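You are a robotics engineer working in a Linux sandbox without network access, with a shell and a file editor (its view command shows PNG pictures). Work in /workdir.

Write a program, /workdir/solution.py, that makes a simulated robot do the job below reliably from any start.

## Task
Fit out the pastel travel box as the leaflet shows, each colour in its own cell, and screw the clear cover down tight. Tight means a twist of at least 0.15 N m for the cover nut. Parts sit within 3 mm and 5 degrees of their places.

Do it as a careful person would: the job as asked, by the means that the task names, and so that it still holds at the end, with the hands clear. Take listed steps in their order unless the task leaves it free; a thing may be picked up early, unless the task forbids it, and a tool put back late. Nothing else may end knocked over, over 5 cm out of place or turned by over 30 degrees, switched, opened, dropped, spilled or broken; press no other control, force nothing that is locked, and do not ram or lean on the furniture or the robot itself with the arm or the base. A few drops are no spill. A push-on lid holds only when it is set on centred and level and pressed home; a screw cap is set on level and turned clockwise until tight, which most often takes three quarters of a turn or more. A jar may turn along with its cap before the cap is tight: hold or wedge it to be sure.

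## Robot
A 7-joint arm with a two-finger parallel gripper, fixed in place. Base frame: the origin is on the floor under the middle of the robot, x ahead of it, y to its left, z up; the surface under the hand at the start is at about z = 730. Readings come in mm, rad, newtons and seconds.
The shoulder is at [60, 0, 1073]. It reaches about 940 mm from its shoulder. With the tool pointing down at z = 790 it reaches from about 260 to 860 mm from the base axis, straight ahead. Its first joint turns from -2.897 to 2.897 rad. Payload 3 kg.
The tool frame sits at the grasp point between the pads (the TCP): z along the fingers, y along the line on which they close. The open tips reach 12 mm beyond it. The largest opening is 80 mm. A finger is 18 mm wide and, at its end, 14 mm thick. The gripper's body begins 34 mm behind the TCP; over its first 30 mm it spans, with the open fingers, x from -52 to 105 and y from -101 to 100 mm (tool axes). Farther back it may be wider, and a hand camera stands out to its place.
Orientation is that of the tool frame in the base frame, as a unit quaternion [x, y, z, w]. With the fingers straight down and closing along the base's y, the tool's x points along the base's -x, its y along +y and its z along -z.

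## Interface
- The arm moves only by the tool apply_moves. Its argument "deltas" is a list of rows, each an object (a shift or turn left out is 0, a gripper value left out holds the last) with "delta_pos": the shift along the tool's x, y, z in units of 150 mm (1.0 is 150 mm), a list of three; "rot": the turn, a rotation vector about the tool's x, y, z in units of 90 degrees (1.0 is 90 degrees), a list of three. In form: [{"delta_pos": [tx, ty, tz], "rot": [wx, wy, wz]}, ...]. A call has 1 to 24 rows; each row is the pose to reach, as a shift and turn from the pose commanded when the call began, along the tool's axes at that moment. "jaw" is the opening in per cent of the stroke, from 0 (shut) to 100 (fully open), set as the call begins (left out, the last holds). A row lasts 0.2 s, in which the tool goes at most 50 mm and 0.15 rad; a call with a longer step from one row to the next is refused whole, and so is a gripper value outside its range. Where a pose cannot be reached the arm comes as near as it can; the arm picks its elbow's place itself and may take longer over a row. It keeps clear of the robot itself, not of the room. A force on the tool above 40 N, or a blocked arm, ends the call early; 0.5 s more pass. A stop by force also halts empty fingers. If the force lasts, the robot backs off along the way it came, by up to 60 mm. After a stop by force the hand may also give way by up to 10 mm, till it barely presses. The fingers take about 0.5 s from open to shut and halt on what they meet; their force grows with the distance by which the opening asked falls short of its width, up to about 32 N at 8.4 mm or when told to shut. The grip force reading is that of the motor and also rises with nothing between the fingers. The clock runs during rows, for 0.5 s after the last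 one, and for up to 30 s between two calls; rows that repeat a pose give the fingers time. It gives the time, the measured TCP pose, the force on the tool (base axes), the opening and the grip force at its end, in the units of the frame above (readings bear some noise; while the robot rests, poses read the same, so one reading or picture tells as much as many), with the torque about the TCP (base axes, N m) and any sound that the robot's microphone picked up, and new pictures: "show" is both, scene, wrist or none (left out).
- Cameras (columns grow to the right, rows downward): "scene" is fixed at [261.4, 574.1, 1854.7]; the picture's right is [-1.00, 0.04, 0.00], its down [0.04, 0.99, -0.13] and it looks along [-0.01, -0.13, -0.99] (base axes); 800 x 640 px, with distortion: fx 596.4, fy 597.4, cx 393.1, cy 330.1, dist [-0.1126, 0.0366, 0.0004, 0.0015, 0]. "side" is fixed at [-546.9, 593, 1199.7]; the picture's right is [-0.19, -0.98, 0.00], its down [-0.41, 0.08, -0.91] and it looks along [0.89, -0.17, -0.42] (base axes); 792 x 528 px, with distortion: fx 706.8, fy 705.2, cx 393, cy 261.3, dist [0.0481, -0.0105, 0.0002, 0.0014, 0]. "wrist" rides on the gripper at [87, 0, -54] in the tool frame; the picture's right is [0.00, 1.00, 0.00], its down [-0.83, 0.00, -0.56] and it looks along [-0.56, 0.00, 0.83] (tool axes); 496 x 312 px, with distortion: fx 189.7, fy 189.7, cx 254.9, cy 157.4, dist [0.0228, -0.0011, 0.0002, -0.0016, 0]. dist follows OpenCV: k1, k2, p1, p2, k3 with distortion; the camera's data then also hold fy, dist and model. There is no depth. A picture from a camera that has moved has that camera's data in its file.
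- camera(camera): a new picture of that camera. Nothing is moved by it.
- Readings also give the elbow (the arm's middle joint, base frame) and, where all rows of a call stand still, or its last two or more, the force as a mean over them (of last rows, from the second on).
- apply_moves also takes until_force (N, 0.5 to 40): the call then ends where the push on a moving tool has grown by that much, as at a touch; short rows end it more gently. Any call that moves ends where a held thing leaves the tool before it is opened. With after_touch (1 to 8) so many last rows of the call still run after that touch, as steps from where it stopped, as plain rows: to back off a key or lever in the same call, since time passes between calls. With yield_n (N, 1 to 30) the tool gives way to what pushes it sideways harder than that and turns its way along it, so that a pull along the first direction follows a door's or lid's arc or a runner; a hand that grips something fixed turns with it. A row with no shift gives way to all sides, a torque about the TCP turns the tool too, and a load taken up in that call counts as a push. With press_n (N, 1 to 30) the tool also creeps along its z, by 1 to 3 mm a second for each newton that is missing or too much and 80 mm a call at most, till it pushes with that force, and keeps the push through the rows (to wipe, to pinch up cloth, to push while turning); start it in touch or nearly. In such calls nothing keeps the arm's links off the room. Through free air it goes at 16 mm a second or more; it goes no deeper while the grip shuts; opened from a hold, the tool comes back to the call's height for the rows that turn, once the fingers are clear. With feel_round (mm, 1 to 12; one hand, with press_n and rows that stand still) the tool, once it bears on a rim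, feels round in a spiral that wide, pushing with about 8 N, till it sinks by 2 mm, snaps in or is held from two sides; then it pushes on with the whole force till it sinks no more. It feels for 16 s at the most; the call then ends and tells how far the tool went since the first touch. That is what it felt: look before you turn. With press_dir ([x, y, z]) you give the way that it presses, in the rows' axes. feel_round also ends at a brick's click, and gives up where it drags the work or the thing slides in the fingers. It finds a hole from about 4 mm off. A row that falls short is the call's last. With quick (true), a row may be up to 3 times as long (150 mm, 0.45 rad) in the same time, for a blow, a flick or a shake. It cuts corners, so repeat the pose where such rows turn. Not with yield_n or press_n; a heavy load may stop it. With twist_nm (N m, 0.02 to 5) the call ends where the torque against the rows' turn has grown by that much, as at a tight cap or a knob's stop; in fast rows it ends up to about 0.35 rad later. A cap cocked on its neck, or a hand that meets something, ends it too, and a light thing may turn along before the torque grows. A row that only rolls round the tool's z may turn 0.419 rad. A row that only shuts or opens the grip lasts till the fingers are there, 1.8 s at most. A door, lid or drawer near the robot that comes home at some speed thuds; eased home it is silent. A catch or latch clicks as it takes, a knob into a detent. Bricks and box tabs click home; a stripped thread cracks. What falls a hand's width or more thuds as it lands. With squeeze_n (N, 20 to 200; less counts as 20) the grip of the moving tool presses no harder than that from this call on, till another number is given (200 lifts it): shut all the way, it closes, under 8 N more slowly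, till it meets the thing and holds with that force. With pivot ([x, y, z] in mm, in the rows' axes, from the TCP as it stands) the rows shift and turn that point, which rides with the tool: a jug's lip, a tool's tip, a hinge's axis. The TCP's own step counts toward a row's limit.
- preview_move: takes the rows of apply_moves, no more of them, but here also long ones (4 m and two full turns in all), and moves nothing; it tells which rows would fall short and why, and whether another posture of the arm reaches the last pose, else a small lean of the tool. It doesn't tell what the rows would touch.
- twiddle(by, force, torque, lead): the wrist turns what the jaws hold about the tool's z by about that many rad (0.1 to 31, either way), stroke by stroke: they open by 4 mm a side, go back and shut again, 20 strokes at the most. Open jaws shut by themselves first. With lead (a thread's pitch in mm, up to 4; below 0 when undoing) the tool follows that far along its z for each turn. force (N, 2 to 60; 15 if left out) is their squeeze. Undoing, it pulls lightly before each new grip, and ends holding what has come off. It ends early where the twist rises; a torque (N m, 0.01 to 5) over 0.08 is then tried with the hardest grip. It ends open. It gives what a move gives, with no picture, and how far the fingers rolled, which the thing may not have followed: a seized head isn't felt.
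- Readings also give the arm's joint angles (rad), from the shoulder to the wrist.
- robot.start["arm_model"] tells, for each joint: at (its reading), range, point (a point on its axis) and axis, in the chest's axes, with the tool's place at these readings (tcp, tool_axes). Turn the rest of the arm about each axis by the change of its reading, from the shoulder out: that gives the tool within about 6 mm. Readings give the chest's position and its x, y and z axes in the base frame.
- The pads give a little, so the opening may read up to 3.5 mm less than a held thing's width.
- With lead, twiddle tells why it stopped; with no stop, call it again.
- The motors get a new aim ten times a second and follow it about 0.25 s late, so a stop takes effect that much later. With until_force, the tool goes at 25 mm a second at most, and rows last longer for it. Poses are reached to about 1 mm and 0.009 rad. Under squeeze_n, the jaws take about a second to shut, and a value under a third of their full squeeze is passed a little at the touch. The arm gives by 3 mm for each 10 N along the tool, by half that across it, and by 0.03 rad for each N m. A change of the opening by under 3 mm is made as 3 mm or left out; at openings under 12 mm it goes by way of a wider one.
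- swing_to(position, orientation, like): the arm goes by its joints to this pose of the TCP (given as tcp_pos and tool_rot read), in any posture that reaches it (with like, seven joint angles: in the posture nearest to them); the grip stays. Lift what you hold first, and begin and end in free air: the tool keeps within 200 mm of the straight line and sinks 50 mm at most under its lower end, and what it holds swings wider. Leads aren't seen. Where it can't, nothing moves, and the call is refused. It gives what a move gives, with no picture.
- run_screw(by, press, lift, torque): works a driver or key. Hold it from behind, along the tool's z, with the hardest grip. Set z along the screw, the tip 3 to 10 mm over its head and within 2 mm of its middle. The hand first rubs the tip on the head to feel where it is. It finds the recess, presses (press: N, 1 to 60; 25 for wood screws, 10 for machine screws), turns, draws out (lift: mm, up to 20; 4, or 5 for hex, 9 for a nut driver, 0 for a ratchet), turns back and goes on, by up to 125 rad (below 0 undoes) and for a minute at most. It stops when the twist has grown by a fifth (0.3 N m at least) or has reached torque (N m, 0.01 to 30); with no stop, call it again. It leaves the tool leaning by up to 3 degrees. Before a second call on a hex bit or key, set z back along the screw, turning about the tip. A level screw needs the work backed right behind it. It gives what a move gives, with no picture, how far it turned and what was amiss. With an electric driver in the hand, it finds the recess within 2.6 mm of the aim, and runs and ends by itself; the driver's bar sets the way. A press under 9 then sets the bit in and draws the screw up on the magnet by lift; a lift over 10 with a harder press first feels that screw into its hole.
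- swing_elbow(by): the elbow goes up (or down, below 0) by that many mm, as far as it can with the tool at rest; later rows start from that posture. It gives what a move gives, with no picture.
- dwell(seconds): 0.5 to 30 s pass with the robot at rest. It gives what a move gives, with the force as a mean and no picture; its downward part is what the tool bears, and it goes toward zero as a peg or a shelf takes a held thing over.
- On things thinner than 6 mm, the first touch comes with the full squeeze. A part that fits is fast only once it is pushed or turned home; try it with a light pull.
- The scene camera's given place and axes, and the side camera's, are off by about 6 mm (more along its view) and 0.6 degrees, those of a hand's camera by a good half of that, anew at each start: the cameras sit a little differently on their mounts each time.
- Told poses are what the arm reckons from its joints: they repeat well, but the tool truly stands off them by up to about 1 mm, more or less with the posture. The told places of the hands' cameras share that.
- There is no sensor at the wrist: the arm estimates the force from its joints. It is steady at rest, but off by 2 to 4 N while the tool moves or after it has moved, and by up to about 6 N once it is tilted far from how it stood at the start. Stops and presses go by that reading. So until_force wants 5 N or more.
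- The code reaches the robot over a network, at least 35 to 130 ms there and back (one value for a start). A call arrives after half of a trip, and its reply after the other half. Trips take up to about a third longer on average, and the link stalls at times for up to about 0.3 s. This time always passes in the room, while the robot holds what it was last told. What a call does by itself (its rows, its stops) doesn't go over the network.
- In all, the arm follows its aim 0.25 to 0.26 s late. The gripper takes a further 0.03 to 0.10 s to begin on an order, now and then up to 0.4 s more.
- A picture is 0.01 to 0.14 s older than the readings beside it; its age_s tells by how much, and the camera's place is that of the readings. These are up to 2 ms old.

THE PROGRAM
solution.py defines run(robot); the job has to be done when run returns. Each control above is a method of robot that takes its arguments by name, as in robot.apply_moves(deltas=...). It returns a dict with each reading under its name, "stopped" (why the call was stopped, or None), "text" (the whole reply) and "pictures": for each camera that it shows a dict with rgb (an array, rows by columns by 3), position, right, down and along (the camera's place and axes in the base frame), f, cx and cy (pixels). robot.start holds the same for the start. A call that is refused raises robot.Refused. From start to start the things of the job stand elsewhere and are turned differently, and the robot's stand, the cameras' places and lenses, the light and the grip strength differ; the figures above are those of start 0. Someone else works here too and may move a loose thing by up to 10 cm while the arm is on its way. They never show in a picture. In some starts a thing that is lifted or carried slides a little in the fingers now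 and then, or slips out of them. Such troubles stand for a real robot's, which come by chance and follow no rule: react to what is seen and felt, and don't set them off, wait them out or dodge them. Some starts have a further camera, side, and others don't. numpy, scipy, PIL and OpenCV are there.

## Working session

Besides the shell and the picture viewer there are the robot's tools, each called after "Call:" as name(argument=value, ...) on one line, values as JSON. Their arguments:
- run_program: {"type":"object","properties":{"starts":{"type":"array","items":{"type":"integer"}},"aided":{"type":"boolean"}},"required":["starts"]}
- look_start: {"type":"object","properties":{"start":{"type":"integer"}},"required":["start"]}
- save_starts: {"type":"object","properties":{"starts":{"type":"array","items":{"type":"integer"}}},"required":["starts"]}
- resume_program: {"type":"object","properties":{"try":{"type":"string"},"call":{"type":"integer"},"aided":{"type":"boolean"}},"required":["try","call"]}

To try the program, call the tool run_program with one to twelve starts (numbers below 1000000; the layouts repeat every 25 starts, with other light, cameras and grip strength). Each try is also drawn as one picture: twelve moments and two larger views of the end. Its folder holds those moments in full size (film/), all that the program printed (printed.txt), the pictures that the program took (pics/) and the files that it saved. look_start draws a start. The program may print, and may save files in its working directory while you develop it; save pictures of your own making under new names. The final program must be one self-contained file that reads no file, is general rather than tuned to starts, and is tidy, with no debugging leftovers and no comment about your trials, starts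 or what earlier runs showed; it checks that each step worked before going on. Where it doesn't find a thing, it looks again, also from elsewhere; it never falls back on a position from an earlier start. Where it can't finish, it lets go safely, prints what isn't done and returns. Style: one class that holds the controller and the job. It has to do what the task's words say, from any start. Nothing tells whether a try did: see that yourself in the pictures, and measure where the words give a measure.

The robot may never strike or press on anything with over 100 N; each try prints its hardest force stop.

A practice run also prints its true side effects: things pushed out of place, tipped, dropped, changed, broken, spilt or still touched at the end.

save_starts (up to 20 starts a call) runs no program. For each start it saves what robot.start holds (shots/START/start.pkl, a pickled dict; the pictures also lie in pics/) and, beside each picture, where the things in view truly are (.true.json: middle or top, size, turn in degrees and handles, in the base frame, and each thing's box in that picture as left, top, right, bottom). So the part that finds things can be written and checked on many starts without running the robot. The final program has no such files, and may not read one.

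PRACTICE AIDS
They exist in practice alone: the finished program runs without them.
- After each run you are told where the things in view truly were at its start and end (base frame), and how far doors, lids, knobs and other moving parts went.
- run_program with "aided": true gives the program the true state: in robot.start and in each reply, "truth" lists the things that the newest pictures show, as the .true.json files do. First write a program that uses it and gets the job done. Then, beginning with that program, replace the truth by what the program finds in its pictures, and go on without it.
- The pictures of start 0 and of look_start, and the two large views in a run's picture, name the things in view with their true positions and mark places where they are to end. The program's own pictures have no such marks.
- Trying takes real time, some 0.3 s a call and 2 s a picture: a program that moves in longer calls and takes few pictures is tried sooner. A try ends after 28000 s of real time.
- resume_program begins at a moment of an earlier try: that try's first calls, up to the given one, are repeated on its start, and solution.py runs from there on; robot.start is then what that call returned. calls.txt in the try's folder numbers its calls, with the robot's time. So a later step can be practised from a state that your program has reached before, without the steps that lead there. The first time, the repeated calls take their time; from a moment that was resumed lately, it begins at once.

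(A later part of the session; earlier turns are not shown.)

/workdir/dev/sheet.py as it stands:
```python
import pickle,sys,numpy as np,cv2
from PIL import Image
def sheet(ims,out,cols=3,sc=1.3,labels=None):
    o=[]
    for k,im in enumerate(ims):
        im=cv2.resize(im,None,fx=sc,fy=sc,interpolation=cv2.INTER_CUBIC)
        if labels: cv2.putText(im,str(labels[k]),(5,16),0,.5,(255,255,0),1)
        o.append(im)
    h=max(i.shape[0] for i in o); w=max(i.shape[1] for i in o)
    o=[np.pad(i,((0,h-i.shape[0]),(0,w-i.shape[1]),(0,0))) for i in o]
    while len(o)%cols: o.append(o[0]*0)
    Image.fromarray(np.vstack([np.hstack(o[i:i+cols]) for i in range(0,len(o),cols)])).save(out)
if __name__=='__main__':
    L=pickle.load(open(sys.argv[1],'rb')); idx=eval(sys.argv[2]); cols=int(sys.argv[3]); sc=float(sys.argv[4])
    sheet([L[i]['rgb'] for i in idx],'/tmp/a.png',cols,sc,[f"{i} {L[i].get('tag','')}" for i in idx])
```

View /tmp/ends_086.png

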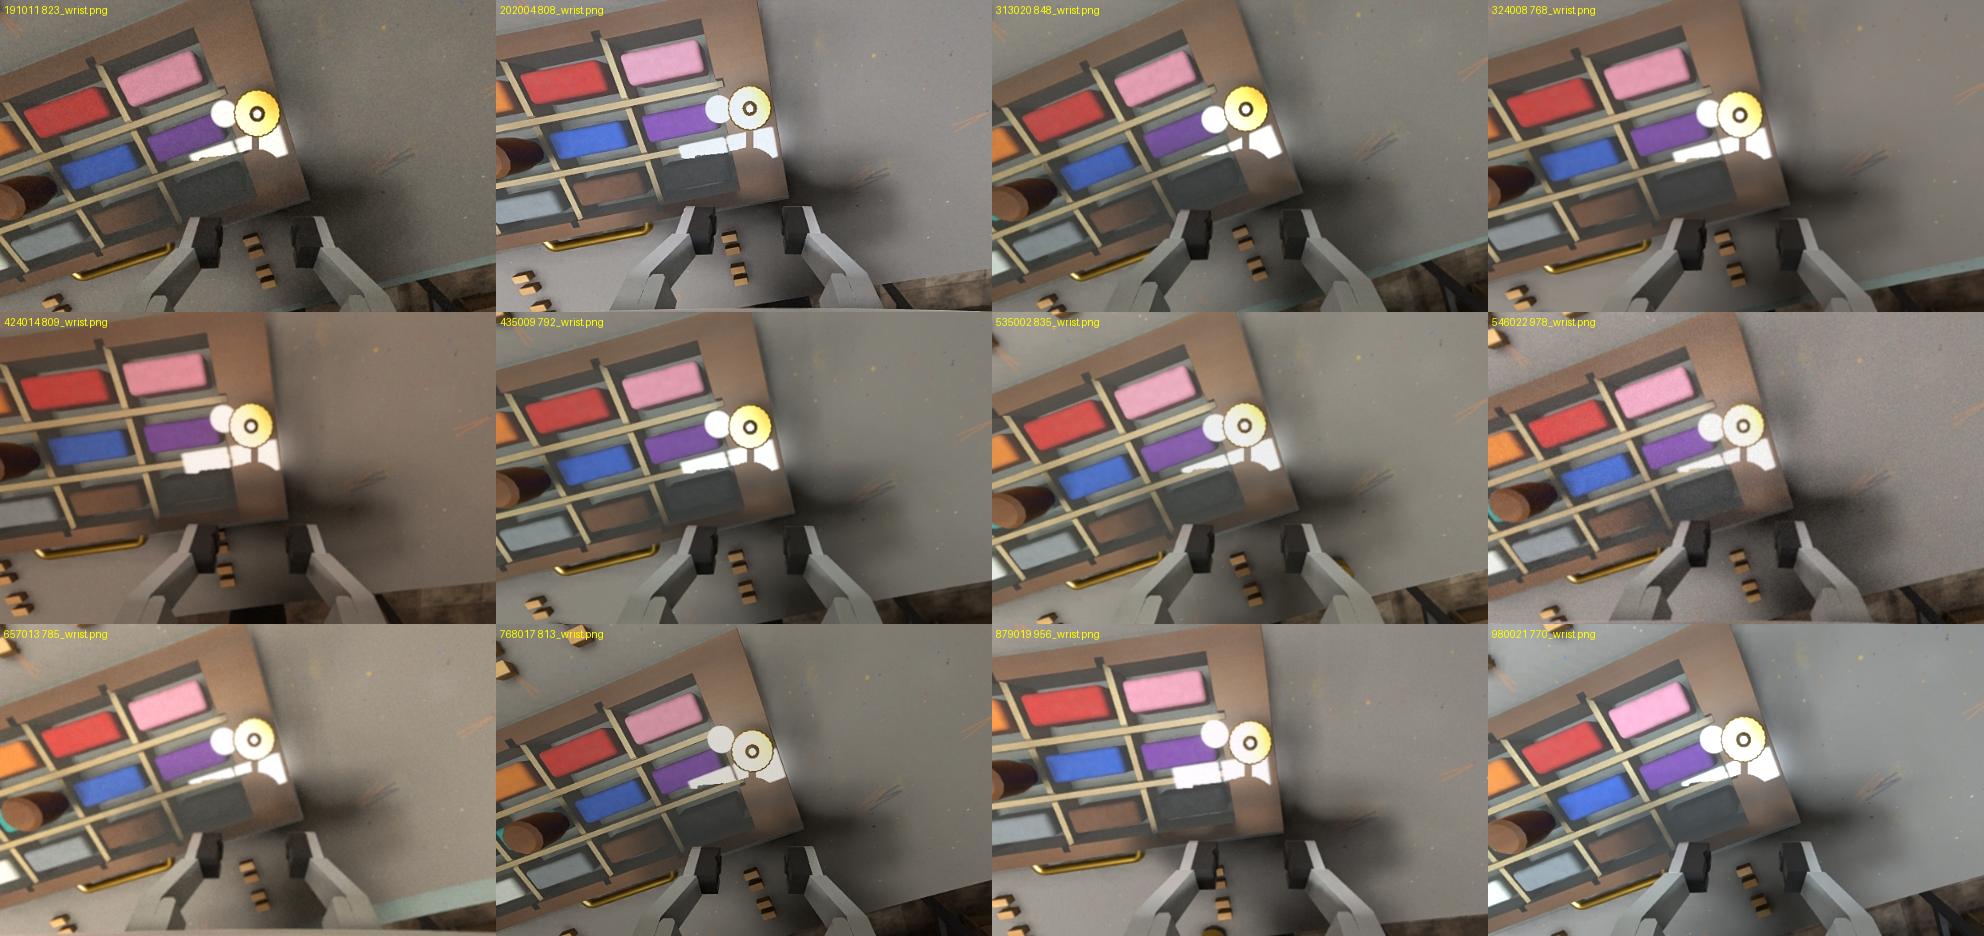

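View /tmp/before_086_0.png

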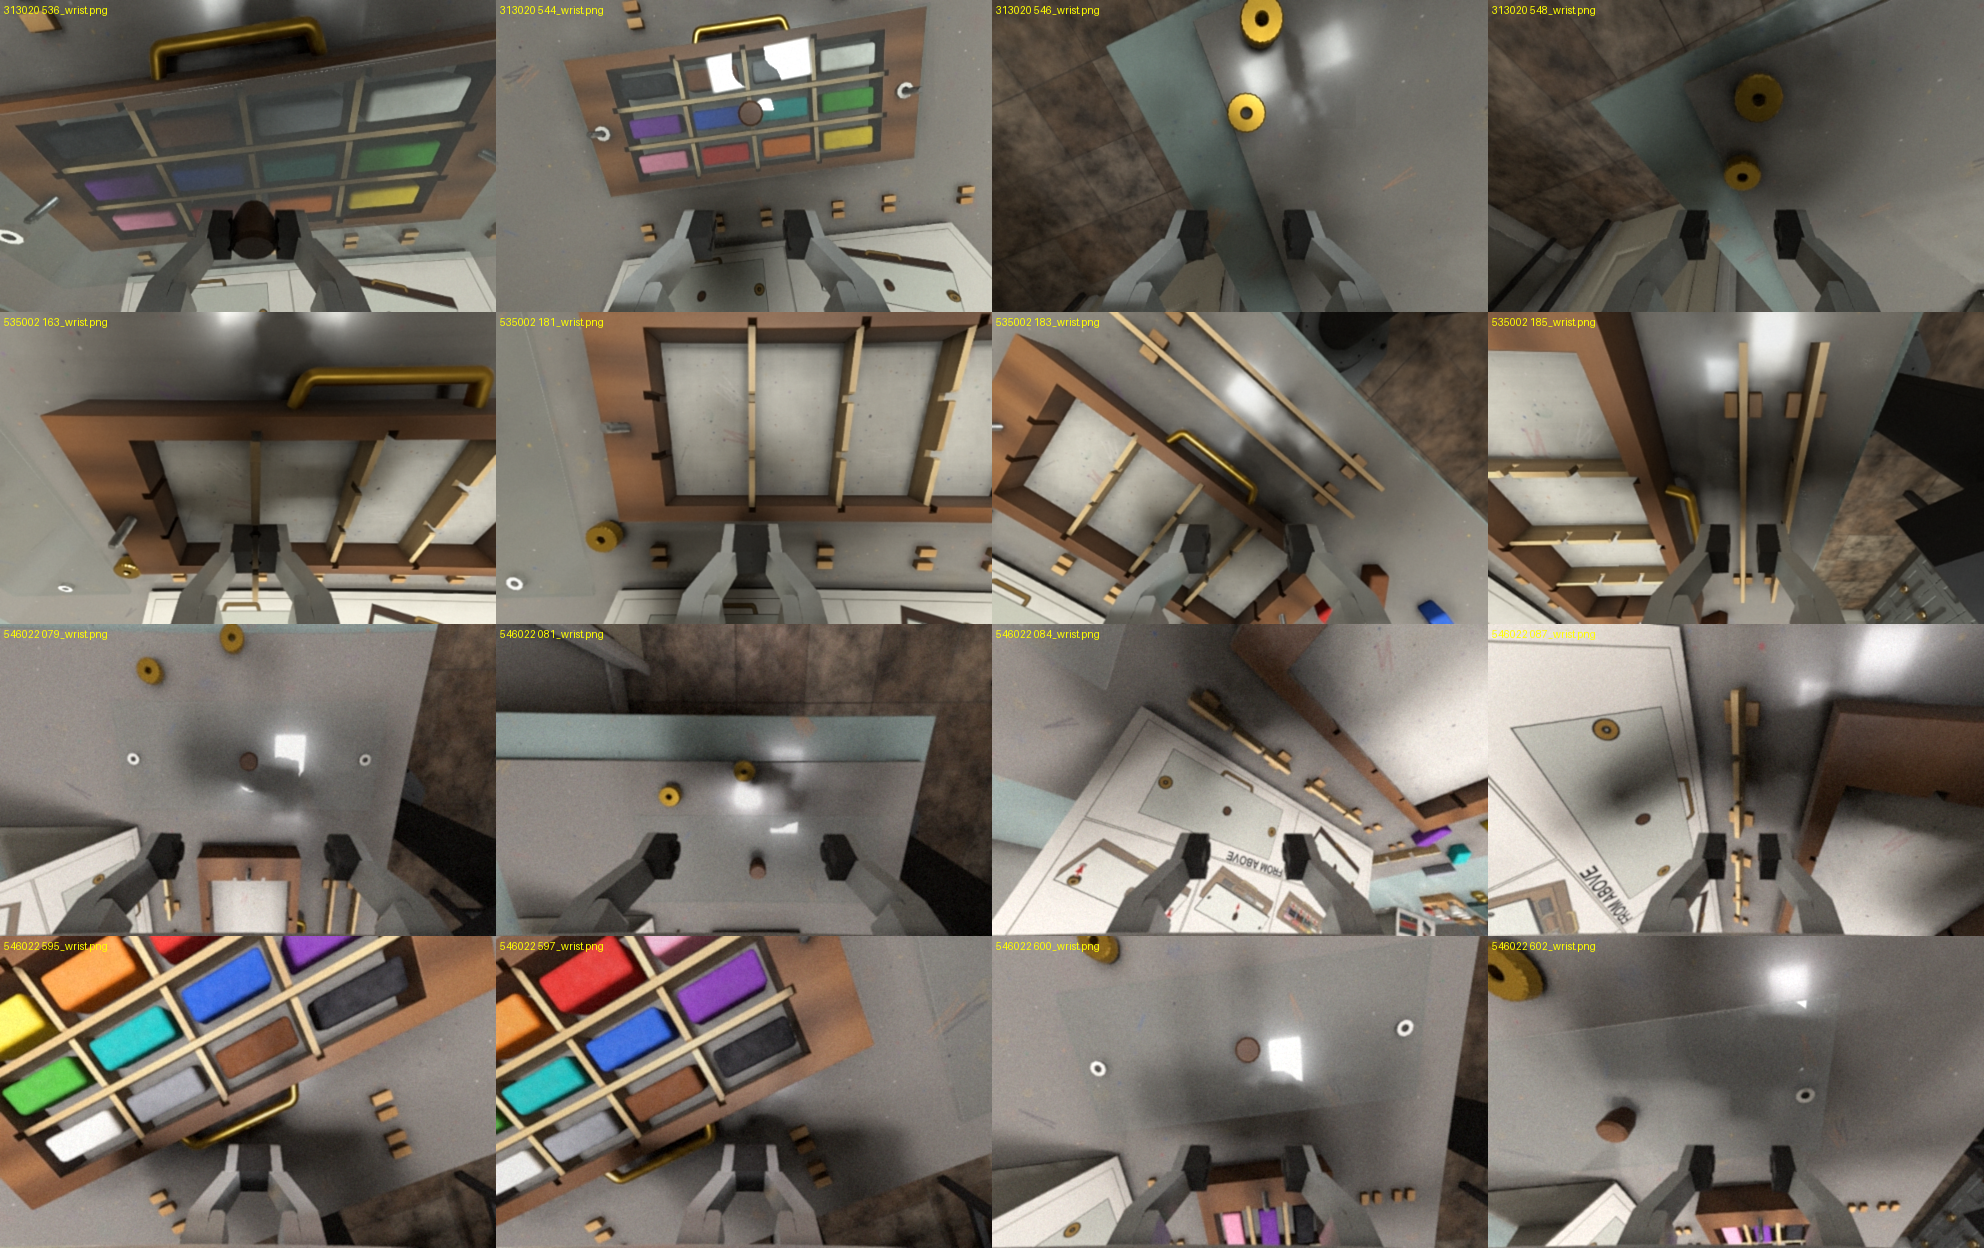

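View /tmp/before_086_1.png

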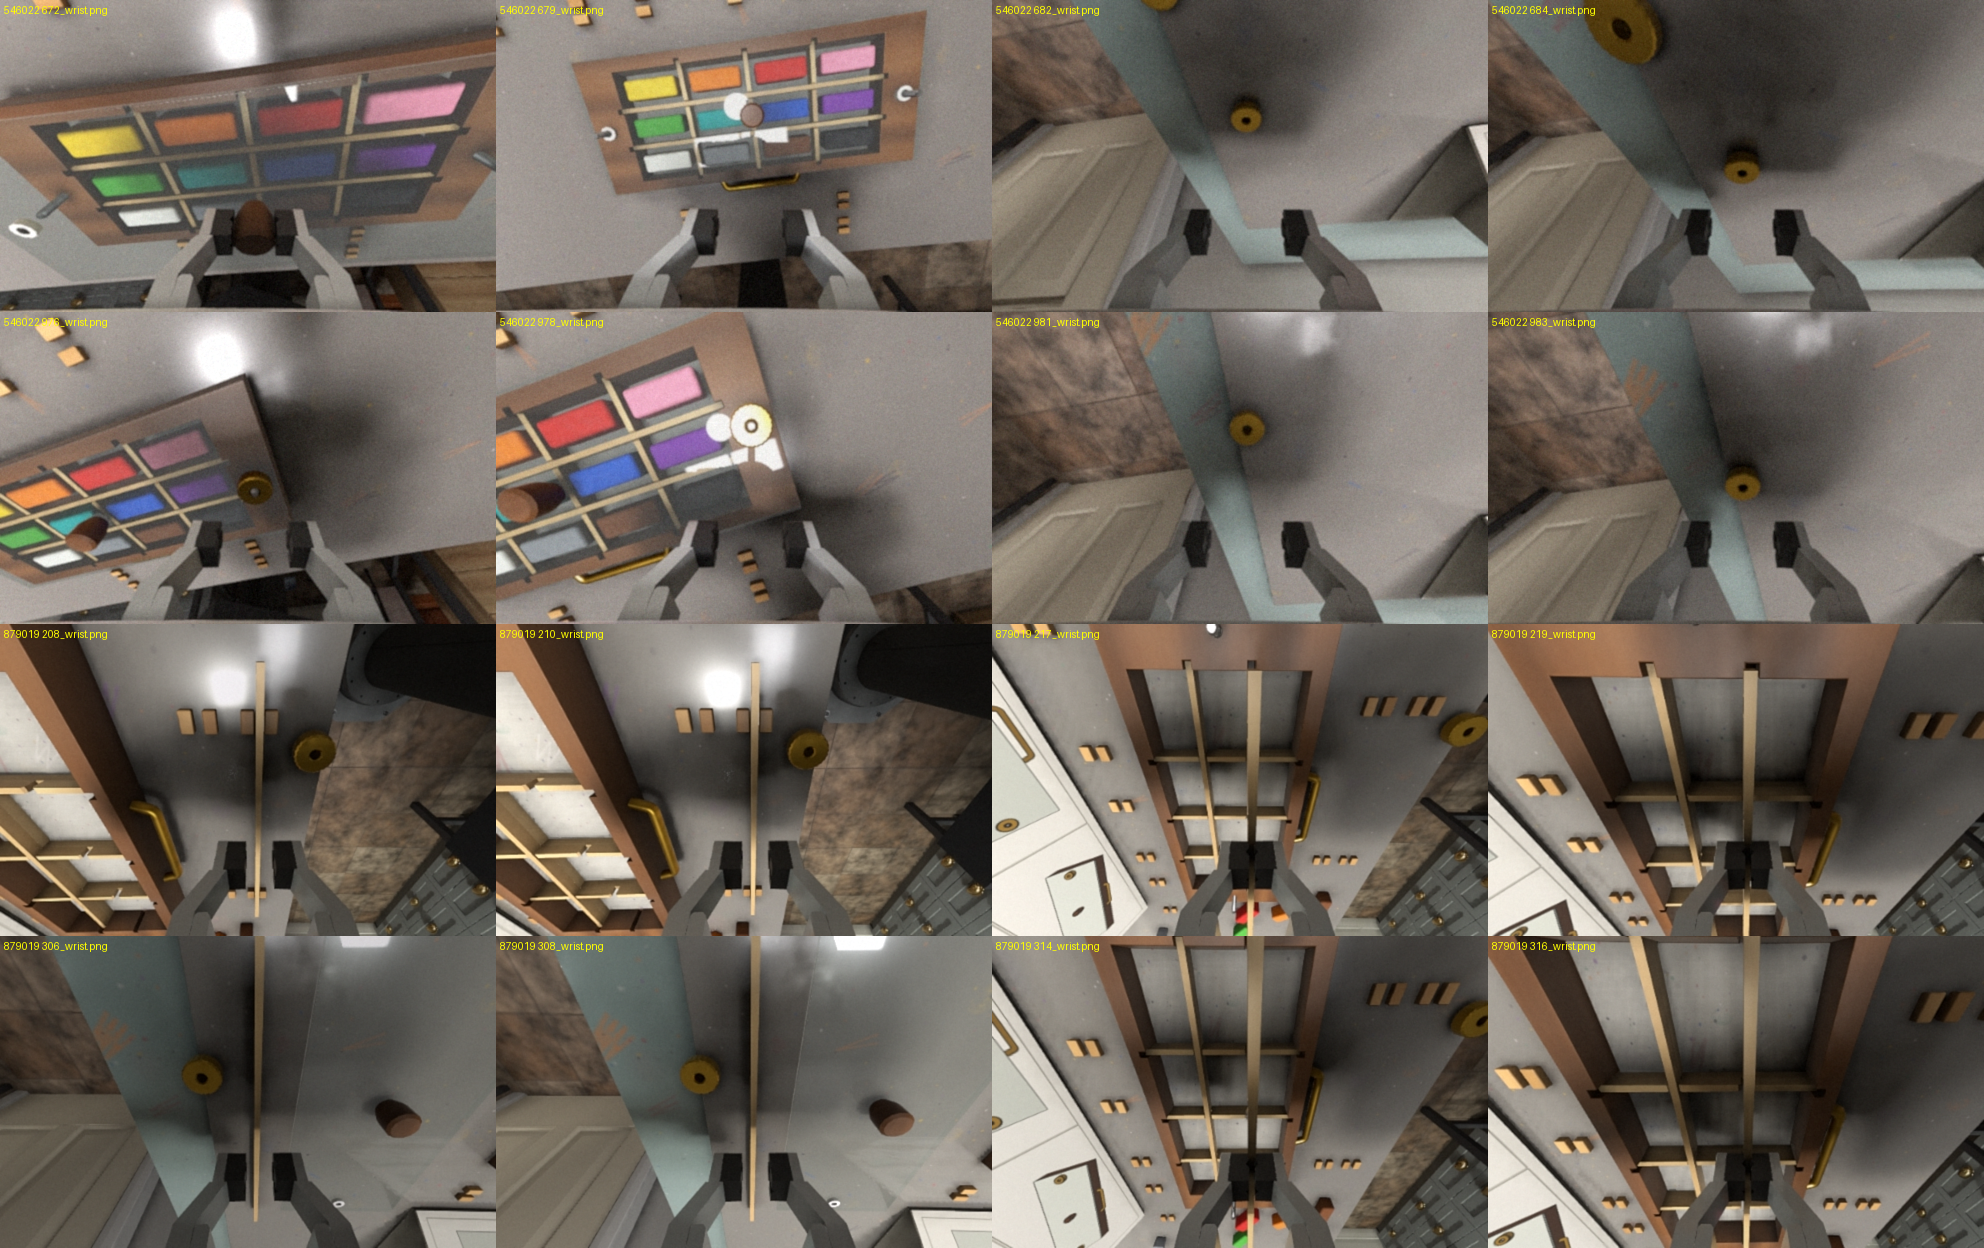

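```bash
cd /workdir && for d in runs/086_start*; do echo "== $d"; cat $d/printed.txt | head -30; done; ls runs/086_start546022 runs/086_start546022/film; cat dev/ends.py; cat /tmp/sheet.py
```

```text
== runs/086_start191011
The box is fitted out and both nuts are tight.
== runs/086_start202004
The box is fitted out and both nuts are tight.
== runs/086_start313020
The box is fitted out and both nuts are tight.
== runs/086_start324008
The box is fitted out and both nuts are tight.
== runs/086_start424014
The box is fitted out and both nuts are tight.
== runs/086_start435009
The box is fitted out and both nuts are tight.
== runs/086_start535002
The box is fitted out and both nuts are tight.
== runs/086_start546022
The box is fitted out and both nuts are tight.
== runs/086_start657013
The box is fitted out and both nuts are tight.
== runs/086_start768017
The box is fitted out and both nuts are tight.
== runs/086_start879019
The box is fitted out and both nuts are tight.
== runs/086_start980021
The box is fitted out and both nuts are tight.
runs/086_start546022:
calls.txt
film
film.png
pics
printed.txt
solution.py

runs/086_start546022/film:
00_0s.png
01_37s.png
02_84s.png
03_162s.png
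04_283s.png
05_392s.png
06_603s.png
07_831s.png
08_1023s.png
09_1196s.png
10_1485s.png
11_1658s.png
import sys,glob,os,json,numpy as np
from PIL import Image,ImageDraw
tag=sys.argv[1]
W,H=496,312
num=lambda p:int(os.path.basename(p).split('_')[0])
runs=sorted(glob.glob(f'runs/{tag}_start*'))
sheet=Image.new('RGB',(W*4,H*3)); before=[]
for i,d in enumerate(runs):
    ps=sorted(glob.glob(d+'/pics/*_wrist.png'),key=num)
    ns=[num(p) for p in ps]
    js=[json.load(open(p[:-4]+'.json')) for p in ps]
    pos=np.array([j['position'] for j in js])
    # the long runs without a picture are the screwing; take the last picture over the first nut
    long=[k for k in range(1,len(ns)) if ns[k]-ns[k-1]>60]
    first=[k for k in long if np.linalg.norm((pos[k]-pos[-1])[:2])>150][-1]
    im=Image.open(ps[first+1]).convert('RGB'); ImageDraw.Draw(im).text((4,4),d.split('start')[1]+' '+os.path.basename(ps[first+1]),fill=(255,255,0))
    sheet.paste(im,(W*(i%4),H*(i//4)))
    high=(pos[:,2]>950)&(pos[:,2]<1120)
    starts=[k for k in range(14,len(ps)-12) if high[k:k+12].all() and not high[k-1]]
    print(d,len(ps),'screwing runs',[(ns[k-1],ns[k]) for k in long],'surveys at',[ns[k] for k in starts])
    for k in starts: before.append((d,ps[k-4:k]))
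sheet.save(f'/tmp/ends_{tag}.png')
for k in range(0,len(before),4):
    s=Image.new('RGB',(W*4,H*len(before[k:k+4])))
    for r,(d,ps) in enumerate(before[k:k+4]):
        for c,p in enumerate(ps):
            im=Image.open(p).convert('RGB'); ImageDraw.Draw(im).text((4,4),d.split('start')[1]+' '+os.path.basename(p),fill=(255,255,0))
            s.paste(im,(W*c,H*r))
    s.save(f'/tmp/before_{tag}_{k//4}.png')
import sys,glob,os
from PIL import Image,ImageDraw
num=lambda p:int(os.path.basename(p).split('_')[0])
items=[]
for a in sys.argv[2:]:
    st,ns=a.split(':'); d=glob.glob(f'runs/*_start{st}')[-1]
    items+=[(st,f'{d}/pics/{int(n):03d}_wrist.png') for n in ns.split(',')]
W,H=496,312; s=Image.new('RGB',(W*4,H*((len(items)+3)//4)))
for i,(st,p) in enumerate(items):
    im=Image.open(p).convert('RGB'); ImageDraw.Draw(im).text((4,4),st+' '+os.path.basename(p),fill=(255,255,0)); s.paste(im,(W*(i%4),H*(i//4)))
s.save(sys.argv[1])
```

```bash
cd /workdir && p(){ echo "== $1 $2-$3"; ls runs/086_start$1/pics | grep wrist.png | sed 's/_wrist.png//' | sort -n | awk -v a=$2 -v b=$3 '$1+0>=a && $1+0<=b' | tr '\n' ' '; echo; }; p 313020 544 630; p 535002 183 260; p 546022 84 160; p 546022 600 680; p 546022 682 762; p 546022 981 1063; p 879019 208 420; head -5 runs/086_start546022/calls.txt; for s in runs/086_start*; do echo $s; grep -iE "thud|left|leav|slip|slid|stopp|drop" $s/calls.txt | cut -c1-220 | head -8; done
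```

```text
== 313020 544-630
544 546 548 558 561 564 566 568 570 572 574 576 578 580 583 585 587 589 591 593 595 597 599 601 603 605 607 609 612 614 620 622 630 
== 535002 183-260
183 185 195 197 199 201 203 205 207 210 212 214 217 219 221 223 226 228 230 232 234 237 239 241 243 245 247 250 252 258 260 
== 546022 84-160
084 087 098 101 104 106 108 110 113 115 117 119 122 125 127 129 132 134 136 138 140 143 145 147 149 151 153 156 158 
== 546022 600-680
600 602 609 611 613 615 617 620 622 624 626 628 630 632 635 637 639 641 643 645 647 649 651 653 655 657 659 661 664 670 672 679 
== 546022 682-762
682 684 693 695 698 700 702 704 706 708 710 712 714 716 718 720 722 724 726 728 730 732 734 736 738 740 743 745 747 753 755 762 
== 546022 981-1063
981 983 993 995 997 1000 1002 1004 1006 1008 1010 1012 1014 1016 1018 1020 1022 1024 1026 1028 1030 1032 1034 1036 1038 1040 1042 1045 1047 1053 1055 1063 
== 879019 208-420
208 210 217 219 238 248 250 252 254 257 259 261 264 266 268 270 272 274 277 279 281 283 285 287 291 293 295 297 299 301 304 306 308 314 316 334 345 347 349 351 353 355 357 360 362 364 366 369 371 373 375 377 379 381 383 386 388 390 392 394 396 399 401 407 409 
1 0.8 s apply_moves
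2 1.6 s apply_moves
3 1.7 s camera
4 5.0 s camera
5 10.7 s apply_moves
runs/086_start191011
runs/086_start202004
runs/086_start313020
runs/086_start324008
runs/086_start424014
runs/086_start435009
runs/086_start535002
runs/086_start546022
runs/086_start657013
runs/086_start768017
runs/086_start879019
runs/086_start980021
```

```bash
cd /workdir && wc -l solution.py && grep -n "def \|raise " solution.py | cut -c1-170
```

```text
1563 solution.py
23:def shift(x=0.0, y=0.0, z=0.0):
29:def spin(vector):
36:def turn(axis, angle):
40:def nudge(step):
44:def rotation_of(pose):
48:def is_small(change, distance, angle):
52:def carry(pose, points):
56:def unit(vectors):
60:def wrap(angle, period=360):
64:def azimuth(vector):
68:def angle_between(a, b):
72:def swing(a, b):
77:def uprighting(pose):
82:def likeliest(fits):
87:def block(xs, ys, zs, pose=np.eye(4)):
92:def moved(pose, solids):
96:def gaps(first, second):
109:def hidden(eye, points, solids):
121:def taps(image, yaw, xs, ys):
129:def rectangle(half_x, half_y):
133:def circle(radius, sides=24):
138:def prism(outline, low, high, cap, pose=np.eye(4)):
144:    def steps(length):
163:def marking(outline, pose):
171:def notched(half_x, half_y, places, depth):
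179:def outward(limit, step):
183:def holding(top, depths, sides, offsets=(0,), rolls=(0,), pitch=30):
273:def leaflet_steps():
284:def stands_on_edge(part):
288:def lies_flat(part):
299:    def __init__(self, robot):
314:    def note(self, reply):
320:    def stands_at(self, pose, distance, angle):
323:    def follow(self, path, **options):
340:    def attitude(self, pose):
346:    def line(self, start, end, step=40):
355:    def move(self, goal, step=40, **options):
358:    def set_jaws(self, opening):
364:    def reaches(self, pose):
369:    def strain(self, pose):
373:    def hand(self, opening):
382:    def tip_height(self, pose, opening):
387:    def contents(self):
391:    def fixtures(self):
394:    def loose_parts(self, spared=None):
397:    def scenery(self, spared=None):
402:    def obstacles(self, spared=None):
405:    def room(self, poses, opening, obstacles):
411:    def clearance(self, poses, opening, obstacles):
416:    def travel(self, goal, opening=None):
418:        def lifted(pose, height, lane=np.inf):
437:            raise Trouble("there is no free way for the hand")
440:            raise Trouble(f"the way was cut short ({stopped})")
443:    def swing_to(self, pose, joints):
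451:    def settle(self, goal):
458:    def unwind(self):
464:    def rise(self, height):
473:    def view_of(self, picture, on_hand):
483:    def look(self, camera="wrist"):
486:    def eye(self, view):
490:    def project(view, points):
499:    def sight(self, view, points, solids=()):
509:    def sample(view, pixels):
512:    def plan_view(self, view, plane, xs, ys, solids=()):
518:    def colours(self, views, plane, half):
523:    def probe(self, kind, pose, view, solids, spread, radius):
570:    def fit(self, kind, pose, views, spread, solids=(), starts=150, lens=(0,) * 6):
607:    def spot_box(self, view):
634:    def find_box(self):
647:        raise Trouble("the box is not to be seen")
649:    def calibrate(self):
677:    def handle_showing(self, pose, views):
681:    def feel_height(self, spot):
686:            raise Trouble("there is no surface where one was seen")
693:    def fit_box(self, pose, view, spread):
705:    def watch_box(self, stand, spread=3, opening=None):
718:    def regain_box(self):
729:        raise Trouble("the box is not to be seen")
731:    def vantage(self, target, yaw, height):
740:        raise Trouble("there is no place to look from")
744:    def plan(self, views, level, xs, ys):
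765:    def likeness(kind, plans, yaw, in_box):
788:    def candidates(self, views, kinds, xs, ys, ground=0):
807:    def find_span(self, view, frame, half, play, breadth):
819:    def spot_in_cell(self, place, view):
828:    def over_box(self, points, margin=0):
831:    def facing_views(self, views, pose, count=4):
833:        def merit(view):
839:    def examine(self, kind, pose, views, solids):
865:    def trace_cover(self, views):
875:    def detect(self, kind, guesses, views, place):
877:        def examine(pose):
898:    def name_colours(self, pastels, colours, views):
909:    def misfit(shade, colour):
912:    def look_at(self, spots, height):
923:    def survey(self, step=None):
945:    def shade(self, kind, pose, views):
955:    def has_hue(self, kind, pose, views):
964:    def seat(self, kind, grip, place):
976:    def plan_grasp(self, part, place, dearest=np.inf, obstacles=None):
1016:    def view_part(self, part, yaw):
1020:    def locate(self, part, views):
1025:            raise Trouble(f"the {part.kind.name} is not where it was")
1028:    def find_again(self, part, yaw):
1039:    def take(self, part, place):
1043:            raise Trouble(f"the hand cannot get at the {part.kind.name}")
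1058:            raise Trouble(f"it is not clear how the {part.kind.name} lies")
1063:            raise Trouble(f"the fingers met something on their way to the {part.kind.name}")
1067:            raise Trouble(f"the fingers did not close on the {part.kind.name}")
1070:            raise Trouble(f"the {part.kind.name} did not come up")
1074:    def measure_grip(self, view, spread):
1091:    def release(self, opening):
1097:    def tool_for(self, pose):
1102:    def set_down(self, pose):
1109:            raise Trouble(f"something is in the way of the {part.kind.name}")
1113:    def park(self, shunned=None):
1138:    def fingertip(self, path, obstacles, yaws, lean=40):
1147:    def push(self, start, way, opening=0, force=7):
1151:            raise Trouble("the fingers met something on their way down")
1158:    def drag(self, start, *stops):
1168:    def has_lane(self, solids, way, obstacles):
1174:    def lanes(self, part, place):
1185:    def shove(self, part, place):
1187:        def along(frame, way):
1211:    def draw_out(self, part, place):
1229:    def shift_box(self, part, place):
1247:    def make_way(self, part, place):
1249:        def distance(other):
1267:    def lies_within(self, kind, pose, left=-640, right=460):
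1271:    def choose_edge(self, brink, path):
1290:            raise Trouble("the mat's edge is out of reach")
1293:    def stand_up(self, place):
1323:    def present(self, step):
1325:        def goal():
1328:                raise Trouble(f"the {step.kind.name} does not sit well in the fingers")
1331:        def above(height):
1344:    def insert(self, kind, goal):
1356:                raise Trouble(f"the {kind.name} left the fingers")
1360:        raise Trouble(f"the {kind.name} does not go in")
1362:    def press(self, step, along):
1373:    def deviation(self, step):
1389:        raise Trouble(f"the {step.name} is not in its place")
1391:    def align(self, step):
1403:        raise Trouble(f"the {step.name} does not lie straight")
1405:    def wrench(self, way):
1415:            raise Trouble("the fingers did not close on the nut")
1426:    def tighten(self, step):
1428:        def over(height, way=1):
1437:                raise Trouble("the nut is not on its stud")
1447:        raise Trouble("the nut does not get tight")
1449:    def choose(self, step):
1453:            raise Trouble(f"the {step.name} is not to be seen")
1457:    def fetch(self, step, part):
1470:        raise Trouble(f"there is no good grip on the {step.name}")
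1472:    def bring(self, step, part):
1487:        raise Trouble("the nut does not catch its thread")
1489:    def install(self, step):
1499:            raise Trouble(f"the {step.name} is not home")
1503:            raise Trouble(f"the {step.name} is not in its place")
1507:    def recheck(self, step):
1513:            raise Trouble(f"the {step.name} has shifted")
1516:    def let_go(self):
1528:    def persist(self, action, step=None):
1543:    def work(self):
1562:def run(robot):
```

```bash
cd /workdir && python /tmp/sheet.py /tmp/s1.png 313020:548,558,612,614 535002:185,195,250,252 546022:87,98,156,158 546022:602,609,661,664 && python /tmp/sheet.py /tmp/s2.png 546022:684,693,745,747 546022:983,993,1045,1047 879019:219,238,304,306 879019:316,334,399,401 ; sed -n 1039,1135p solution.py; sed -n 1320,1362p solution.py;  sed -n 1449,1563p solution.py
```

```text
    def take(self, part, place):
        """Pick a part up; give the grasp, or None where a closer look shows that there is no room for one."""
        grasp = self.plan_grasp(part, place)
        if grasp is None:
            raise Trouble(f"the hand cannot get at the {part.kind.name}")
        heading = azimuth((inv(self.bench) @ grasp.tool)[:3, 0])
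        aside = 50 * (part.kind in DIVIDERS) * (1 if self.attitude(grasp.tool)[2] < 200 else -1)
        views = [self.find_again(part, heading + aside)]
        for _ in range(3):
            grasp = self.plan_grasp(part, place)
            if grasp is None:
                return None
            self.travel(grasp.tool @ shift(z=-45), grasp.opening)
            before = part.pose
            views.append(self.look())
            self.locate(part, views)
            if is_small(inv(before) @ part.pose, 2, 3):
                break
        if not is_small(inv(before) @ part.pose, 5, 12):
            raise Trouble(f"it is not clear how the {part.kind.name} lies")
        goal = part.pose @ inv(before) @ grasp.tool
        self.failed_grasps.append(goal)
        self.move(goal @ shift(z=-22))
        if self.move(goal, 5, until_force=8) and norm((goal - self.tool)[:3, 3]) > 2.5:
            raise Trouble(f"the fingers met something on their way to the {part.kind.name}")
        missed = (inv(self.tool) @ goal)[:3, 3]
        self.set_jaws(0)
        if not grasp.width - 3.5 < self.width < grasp.width + 2.5 or self.width < 1.5:
            raise Trouble(f"the fingers did not close on the {part.kind.name}")
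        self.held, self.grip = part, shift(missed[0], 0, missed[2]) @ grasp.grip
        if self.follow([goal @ shift(z=-z) for z in (3, 8, 16, 30, 45)], jaw=0) or self.width < 1.5:
            raise Trouble(f"the {part.kind.name} did not come up")
        self.failed_grasps.pop()
        return grasp

    def measure_grip(self, view, spread):
        """Correct where the held part sits in the fingers; give how far its corners have shifted."""
        kind = self.held.kind
        edges = kind.edges @ self.grip[:3, :3].T
        edges[:, 0] += self.grip[:3, 3]
        model = SimpleNamespace(**{**vars(kind), "edges": edges, "core": moved(self.grip, getattr(kind, "core", []))})
        pose, firm = self.fit(model, self.tool, [view], (0.7, 0.4, 0.7, 0.3, 0.5, 0.3), starts=20)
        slid, quality = self.fit(model, self.tool, [view], spread)
        if quality > firm + 0.12:
            pose = slid
        elif firm < 0.25:
            return 0
        grip = inv(self.tool) @ pose @ self.grip
        change = norm(carry(grip, CORNERS * kind.half) - carry(self.grip, CORNERS * kind.half), axis=1).max()
        self.grip = grip
        return change

    def release(self, opening):
        """Open the fingers and draw them back."""
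        self.set_jaws(opening)
        self.held = self.grip = None
        self.follow([shift(z=z) @ self.aim for z in (5, 15, 40)])

    def tool_for(self, pose):
        """The tool pose that has the held part at a pose on the mat, or as near as the finger tips allow."""
        tool = pose @ inv(self.grip)
        return shift(z=max(0, 1.2 - self.tip_height(tool, self.width + 9))) @ tool

    def set_down(self, pose):
        """Put the held part down at a pose on the bench."""
        part, goal = self.held, self.tool_for(pose)
        self.travel(shift(z=40) @ goal)
        stopped = (self.move(shift(z=5) @ goal, 4, until_force=5)
                   or self.move(self.tool_for(shift(z=-2) @ pose), 1.5, until_force=5))
        if stopped and self.tool[2, 3] > goal[2, 3] + 12:
            raise Trouble(f"something is in the way of the {part.kind.name}")
        part.pose = pose
        self.release(self.width + 9)

    def park(self, shunned=None):
        """Set the held part down on a free and handy spot of the mat, or else where it was taken from.

        It is kept away from a shunned pose. Where setting it level would lean the hand too far,
        the part is left to tip the rest of the way.
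        """
        kind, now = self.held.kind, self.tool @ self.grip
        scenery, obstacles = self.scenery() + moved(self.bench, HOLDERS), self.obstacles()
        level = turn("z", azimuth(now[:3, 0])) @ inv(uprighting(now) if kind in DIVIDERS else np.eye(4))
        lean = swing((level @ inv(self.grip))[:3, 2], -UP)
        spots = [carry(self.bench, (x, y, 0)) for x, y in product(range(-380, 381, 20), range(-170, 61, 20))]
        spots = sorted((spot for spot in spots if shunned is None or norm(spot - shunned[:3, 3]) > 200),
                       key=lambda spot: norm(spot - self.bench[:3, 3]) + norm(spot - now[:3, 3]) / 2)
        for room, limit in product((30, 18, 6), (44, 28)):
            rest = spin(unit(lean) * max(0, norm(lean) - limit)) @ level
            rest = shift(z=abs(rest[2, :3]) @ kind.half) @ rest
            for spot, yaw in product(spots, outward(180, 30)):
                pose = shift(*spot) @ turn("z", yaw) @ rest
                if (self.lies_within(kind, pose, 15 - MAT_X, MAT_X - 15) and not self.strain(pose @ inv(self.grip))
                        and gaps(moved(pose, kind.solids), scenery).min() > room
                        and self.reaches(tool := self.tool_for(pose))
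                        and self.room([tool], self.width + 9, obstacles) > 0.3):
                    return self.set_down(pose)

    # ---- the job ----

    def present(self, step):
        """Bring the held part just over its place; give the tool pose that seats it."""
        def goal():
            pose = self.seat(step.kind, self.grip, step.place)
            if pose is None:
                raise Trouble(f"the {step.kind.name} does not sit well in the fingers")
            return pose

        def above(height):
            pose = goal()
            sunk = (self.box @ step.place - pose @ self.grip)[2, 3]
            return shift(z=step.kind.entry + height + sunk) @ pose

        turning = 1.5 if step.kind is COVER else 0.3
        self.measure_grip(self.watch_box(lambda: above(50)), (3, 0.4, 3, 0.3, 4, turning))
        for _ in range(3):
            if self.measure_grip(self.watch_box(lambda: above(0), 1), (2, 0.4, 2, 0.3, 3, turning)) < 2:
                break
        self.move(above(-4))
        return goal()

    def insert(self, kind, goal):
        """Lower the held part, feeling round for the opening wherever it catches."""
        for reach in (0, 1.2, 1.2, 2, 2, 3):
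            if reach:
                part, angles = self.aim @ self.grip, np.radians(np.arange(22) * 50)
                radii = reach * np.minimum(1, 0.3 + np.arange(22) / 14)
                sway = 0 if kind is NUT else np.degrees(0.7 / kind.half[0])
                path = [nudge((r * np.cos(a), r * np.sin(a), -2, 0, 0, sway * r * np.sin(a * 0.45)))
                        for a, r in zip(angles, radii)] + [shift(z=-2)]
                self.follow([part @ row @ inv(self.grip) for row in path])
            stopped = self.move(shift(z=goal[2, 3] - self.aim[2, 3] - 3) @ self.aim, 4, until_force=6)
            if self.width < 1.5:
                raise Trouble(f"the {kind.name} left the fingers")
            if not stopped or self.tool[2, 3] - goal[2, 3] < kind.slack:
                return
        self.move(shift(z=goal[2, 3] + kind.entry + 10 - self.aim[2, 3]) @ self.aim, 5)
        raise Trouble(f"the {kind.name} does not go in")

    def press(self, step, along):
    def choose(self, step):
        """The loose part for a step; of several, first one in the box, last one that lies flat, else the hindmost."""
        parts = [part for part in self.parts if part.kind is step.kind and part.colour == step.colour]
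        if not parts:
            raise Trouble(f"the {step.name} is not to be seen")
        return min(parts, key=lambda part: (not self.over_box(part.pose[:3, 3]), lies_flat(part),
                                            gaps([(part.pose, np.ones(3))], moved(self.bench, LEAFLET.solids)).min()))

    def fetch(self, step, part):
        """Take a part, setting it down and taking it anew till the grip is fit for its place."""
        for _ in range(5):
            self.make_way(part, step.place)
            grasp = self.take(part, step.place)
            if grasp is None:
                continue
            if grasp.direct:
                return
            if step.kind in DIVIDERS and abs(self.grip[1, 2]) > 0.7:
                self.stand_up(step.place)
            else:
                self.park()
        raise Trouble(f"there is no good grip on the {step.name}")

    def bring(self, step, part):
        """Fetch a part and put it in its place. A nut that slips right down its stud is upside down."""
        for _ in range(3):
            self.fetch(step, part)
            goal = self.present(step)
            if step.kind is PASTEL:
                self.move(goal, 4, until_force=6)
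            else:
                self.insert(step.kind, goal)
            if step.kind is not NUT or self.tool[2, 3] > goal[2, 3] + 3:
                part.pose = self.box @ step.place
                return self.release(step.kind.opening)
            self.rise(40)
            self.park()
            part.pose = part.pose @ turn("x", 180)
        raise Trouble("the nut does not catch its thread")

    def install(self, step):
        """Fit one part and check it. A pastel that is in its cell or a nut that is on its stud stays there."""
        kind, part = step.kind, self.choose(step)
        x, y, z = carry(inv(self.box @ step.place), part.pose[:3, 3])
        aside = max(abs(x), abs(y))
        if not (kind is PASTEL and aside < 10 and z < 3 or kind is NUT and aside < 4 and z < 12):
            self.bring(step, part)
        if kind is NUT:
            self.tighten(step)
        if kind in DIVIDERS and max(abs(self.press(step, sign * kind.half[0] * 0.7)) for sign in (1, -1)) > 2:
            raise Trouble(f"the {step.name} is not home")
        if kind is PASTEL:
            self.align(step)
        elif not is_small(self.deviation(step), 3, 5):
            raise Trouble(f"the {step.name} is not in its place")
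        self.parts = [other for other in self.parts if other is not part]
        step.done = True

    def recheck(self, step):
        """Look at a fitted pastel once more; one that has shifted is fitted again."""
        if not step.done:
            return self.install(step)
        step.done = False
        if not is_small(self.deviation(step), 2.3, 4):
            raise Trouble(f"the {step.name} has shifted")
        step.done = True

    def let_go(self):
        """Put down what is held and take the empty hand up."""
        if self.held and self.width > 1.5:
            self.rise(30)
            self.regain_box()
            self.park()
        elif self.held and self.held.kind is COVER:
            self.dropped = self.tool @ self.grip
        self.held = self.grip = None
        self.set_jaws(min(80, self.width + 8))
        self.rise(60)

    def persist(self, action, step=None):
        """Try an action till it works, finding out anew where things are after each mishap."""
        for attempt in range(ATTEMPTS):
            try:
                if attempt and self.box is not None:
                    self.let_go()
                self.unwind()
                if attempt and step:
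                    self.regain_box()
                    self.survey(step)
                return action(step) if step else action()
            except (Trouble, self.robot.Refused):
                if attempt == ATTEMPTS - 1:
                    raise

    def work(self):
        try:
            self.persist(self.find_box)
            self.persist(self.survey)
            for step in self.steps:
                for earlier in self.steps:
                    if step.kind is COVER and earlier.kind is PASTEL:
                        self.persist(self.recheck, earlier)
                self.persist(self.install, step)
            print("The box is fitted out and both nuts are tight.")
        except (Trouble, self.robot.Refused) as trouble:
            print(f"Stopped: {trouble}. Not done:", ", ".join(step.name for step in self.steps if not step.done))
        try:
            self.let_go()
        except (Trouble, self.robot.Refused):
            self.move(shift(z=-150) @ self.aim, 4, until_force=5)
            self.release(min(80, self.width + 10))


def run(robot):
    BoxFitter(robot).work()
```

```bash
cd /workdir && c(){ echo "== $1"; sed -n "$2,$3p" runs/086_start$1/calls.txt | tr '\n' ';'; echo; }; c 313020 548 558; c 535002 185 195; c 546022 87 98; c 546022 602 609; c 546022 684 693; c 546022 983 993; c 879019 219 248; c 879019 316 345; c 879019 210 217
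```

```text
== 313020
548 803.6 s apply_moves;549 803.7 s camera;550 805.4 s apply_moves;551 805.5 s camera;552 807.0 s apply_moves;553 807.1 s camera;554 808.8 s apply_moves;555 808.9 s camera;556 815.0 s apply_moves;557 815.0 s camera;558 816.4 s apply_moves;
== 535002
185 334.6 s camera;186 337.6 s apply_moves;187 339.2 s swing_to;188 339.2 s camera;189 342.6 s apply_moves;190 342.7 s camera;191 344.4 s apply_moves;192 344.4 s camera;193 346.1 s apply_moves;194 346.1 s camera;195 347.8 s apply_moves;
== 546022
87 155.7 s apply_moves;88 155.8 s camera;89 158.0 s apply_moves;90 158.1 s camera;91 160.1 s apply_moves;92 160.1 s camera;93 162.4 s apply_moves;94 162.5 s camera;95 164.8 s apply_moves;96 164.9 s camera;97 167.1 s apply_moves;98 167.2 s camera;
== 546022
602 895.3 s apply_moves;603 895.4 s camera;604 896.8 s apply_moves;605 896.9 s camera;606 898.4 s apply_moves;607 898.5 s camera;608 902.2 s apply_moves;609 902.2 s camera;
== 546022
684 1012.2 s camera;685 1014.4 s apply_moves;686 1014.5 s camera;687 1015.9 s apply_moves;688 1016.0 s camera;689 1020.4 s apply_moves;690 1020.5 s camera;691 1021.9 s apply_moves;692 1022.0 s camera;693 1023.4 s apply_moves;
== 546022
983 1372.9 s apply_moves;984 1373.0 s camera;985 1374.4 s apply_moves;986 1374.5 s camera;987 1376.2 s apply_moves;988 1376.2 s camera;989 1408.1 s apply_moves;990 1408.2 s camera;991 1409.5 s apply_moves;992 1409.6 s camera;993 1410.5 s apply_moves;
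== 879019
219 390.8 s camera;220 393.6 s apply_moves;221 393.7 s camera;222 395.5 s apply_moves;223 395.5 s camera;224 398.3 s apply_moves;225 398.4 s camera;226 400.2 s apply_moves;227 400.2 s camera;228 402.6 s apply_moves;229 402.7 s camera;230 404.9 s apply_moves;231 405.7 s swing_to;232 405.8 s camera;233 408.0 s apply_moves;234 408.1 s camera;235 411.3 s apply_moves;236 411.4 s camera;237 413.7 s apply_moves;238 413.8 s camera;239 417.4 s apply_moves;240 417.5 s camera;241 418.9 s apply_moves;242 418.9 s camera;243 420.6 s apply_moves;244 420.6 s camera;245 422.3 s apply_moves;246 422.3 s camera;247 423.9 s apply_moves;248 424.0 s camera;
== 879019
316 580.6 s camera;317 582.4 s apply_moves;318 582.5 s camera;319 584.9 s apply_moves;320 584.9 s camera;321 587.2 s apply_moves;322 587.2 s camera;323 589.4 s apply_moves;324 589.4 s camera;325 592.0 s apply_moves;326 592.1 s camera;327 594.4 s apply_moves;328 594.5 s camera;329 598.1 s apply_moves;330 599.2 s swing_elbow;331 599.3 s camera;332 600.9 s apply_moves;333 601.0 s camera;334 602.6 s apply_moves;335 602.7 s camera;336 604.3 s apply_moves;337 604.4 s camera;338 606.0 s apply_moves;339 606.2 s camera;340 608.0 s apply_moves;341 608.1 s camera;342 609.7 s apply_moves;343 609.8 s camera;344 611.4 s apply_moves;345 611.5 s camera;
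== 879019
210 378.2 s apply_moves;211 379.4 s apply_moves;212 380.6 s apply_moves;213 381.8 s apply_moves;214 383.0 s apply_moves;215 384.6 s apply_moves;216 387.5 s apply_moves;217 387.6 s camera;
```

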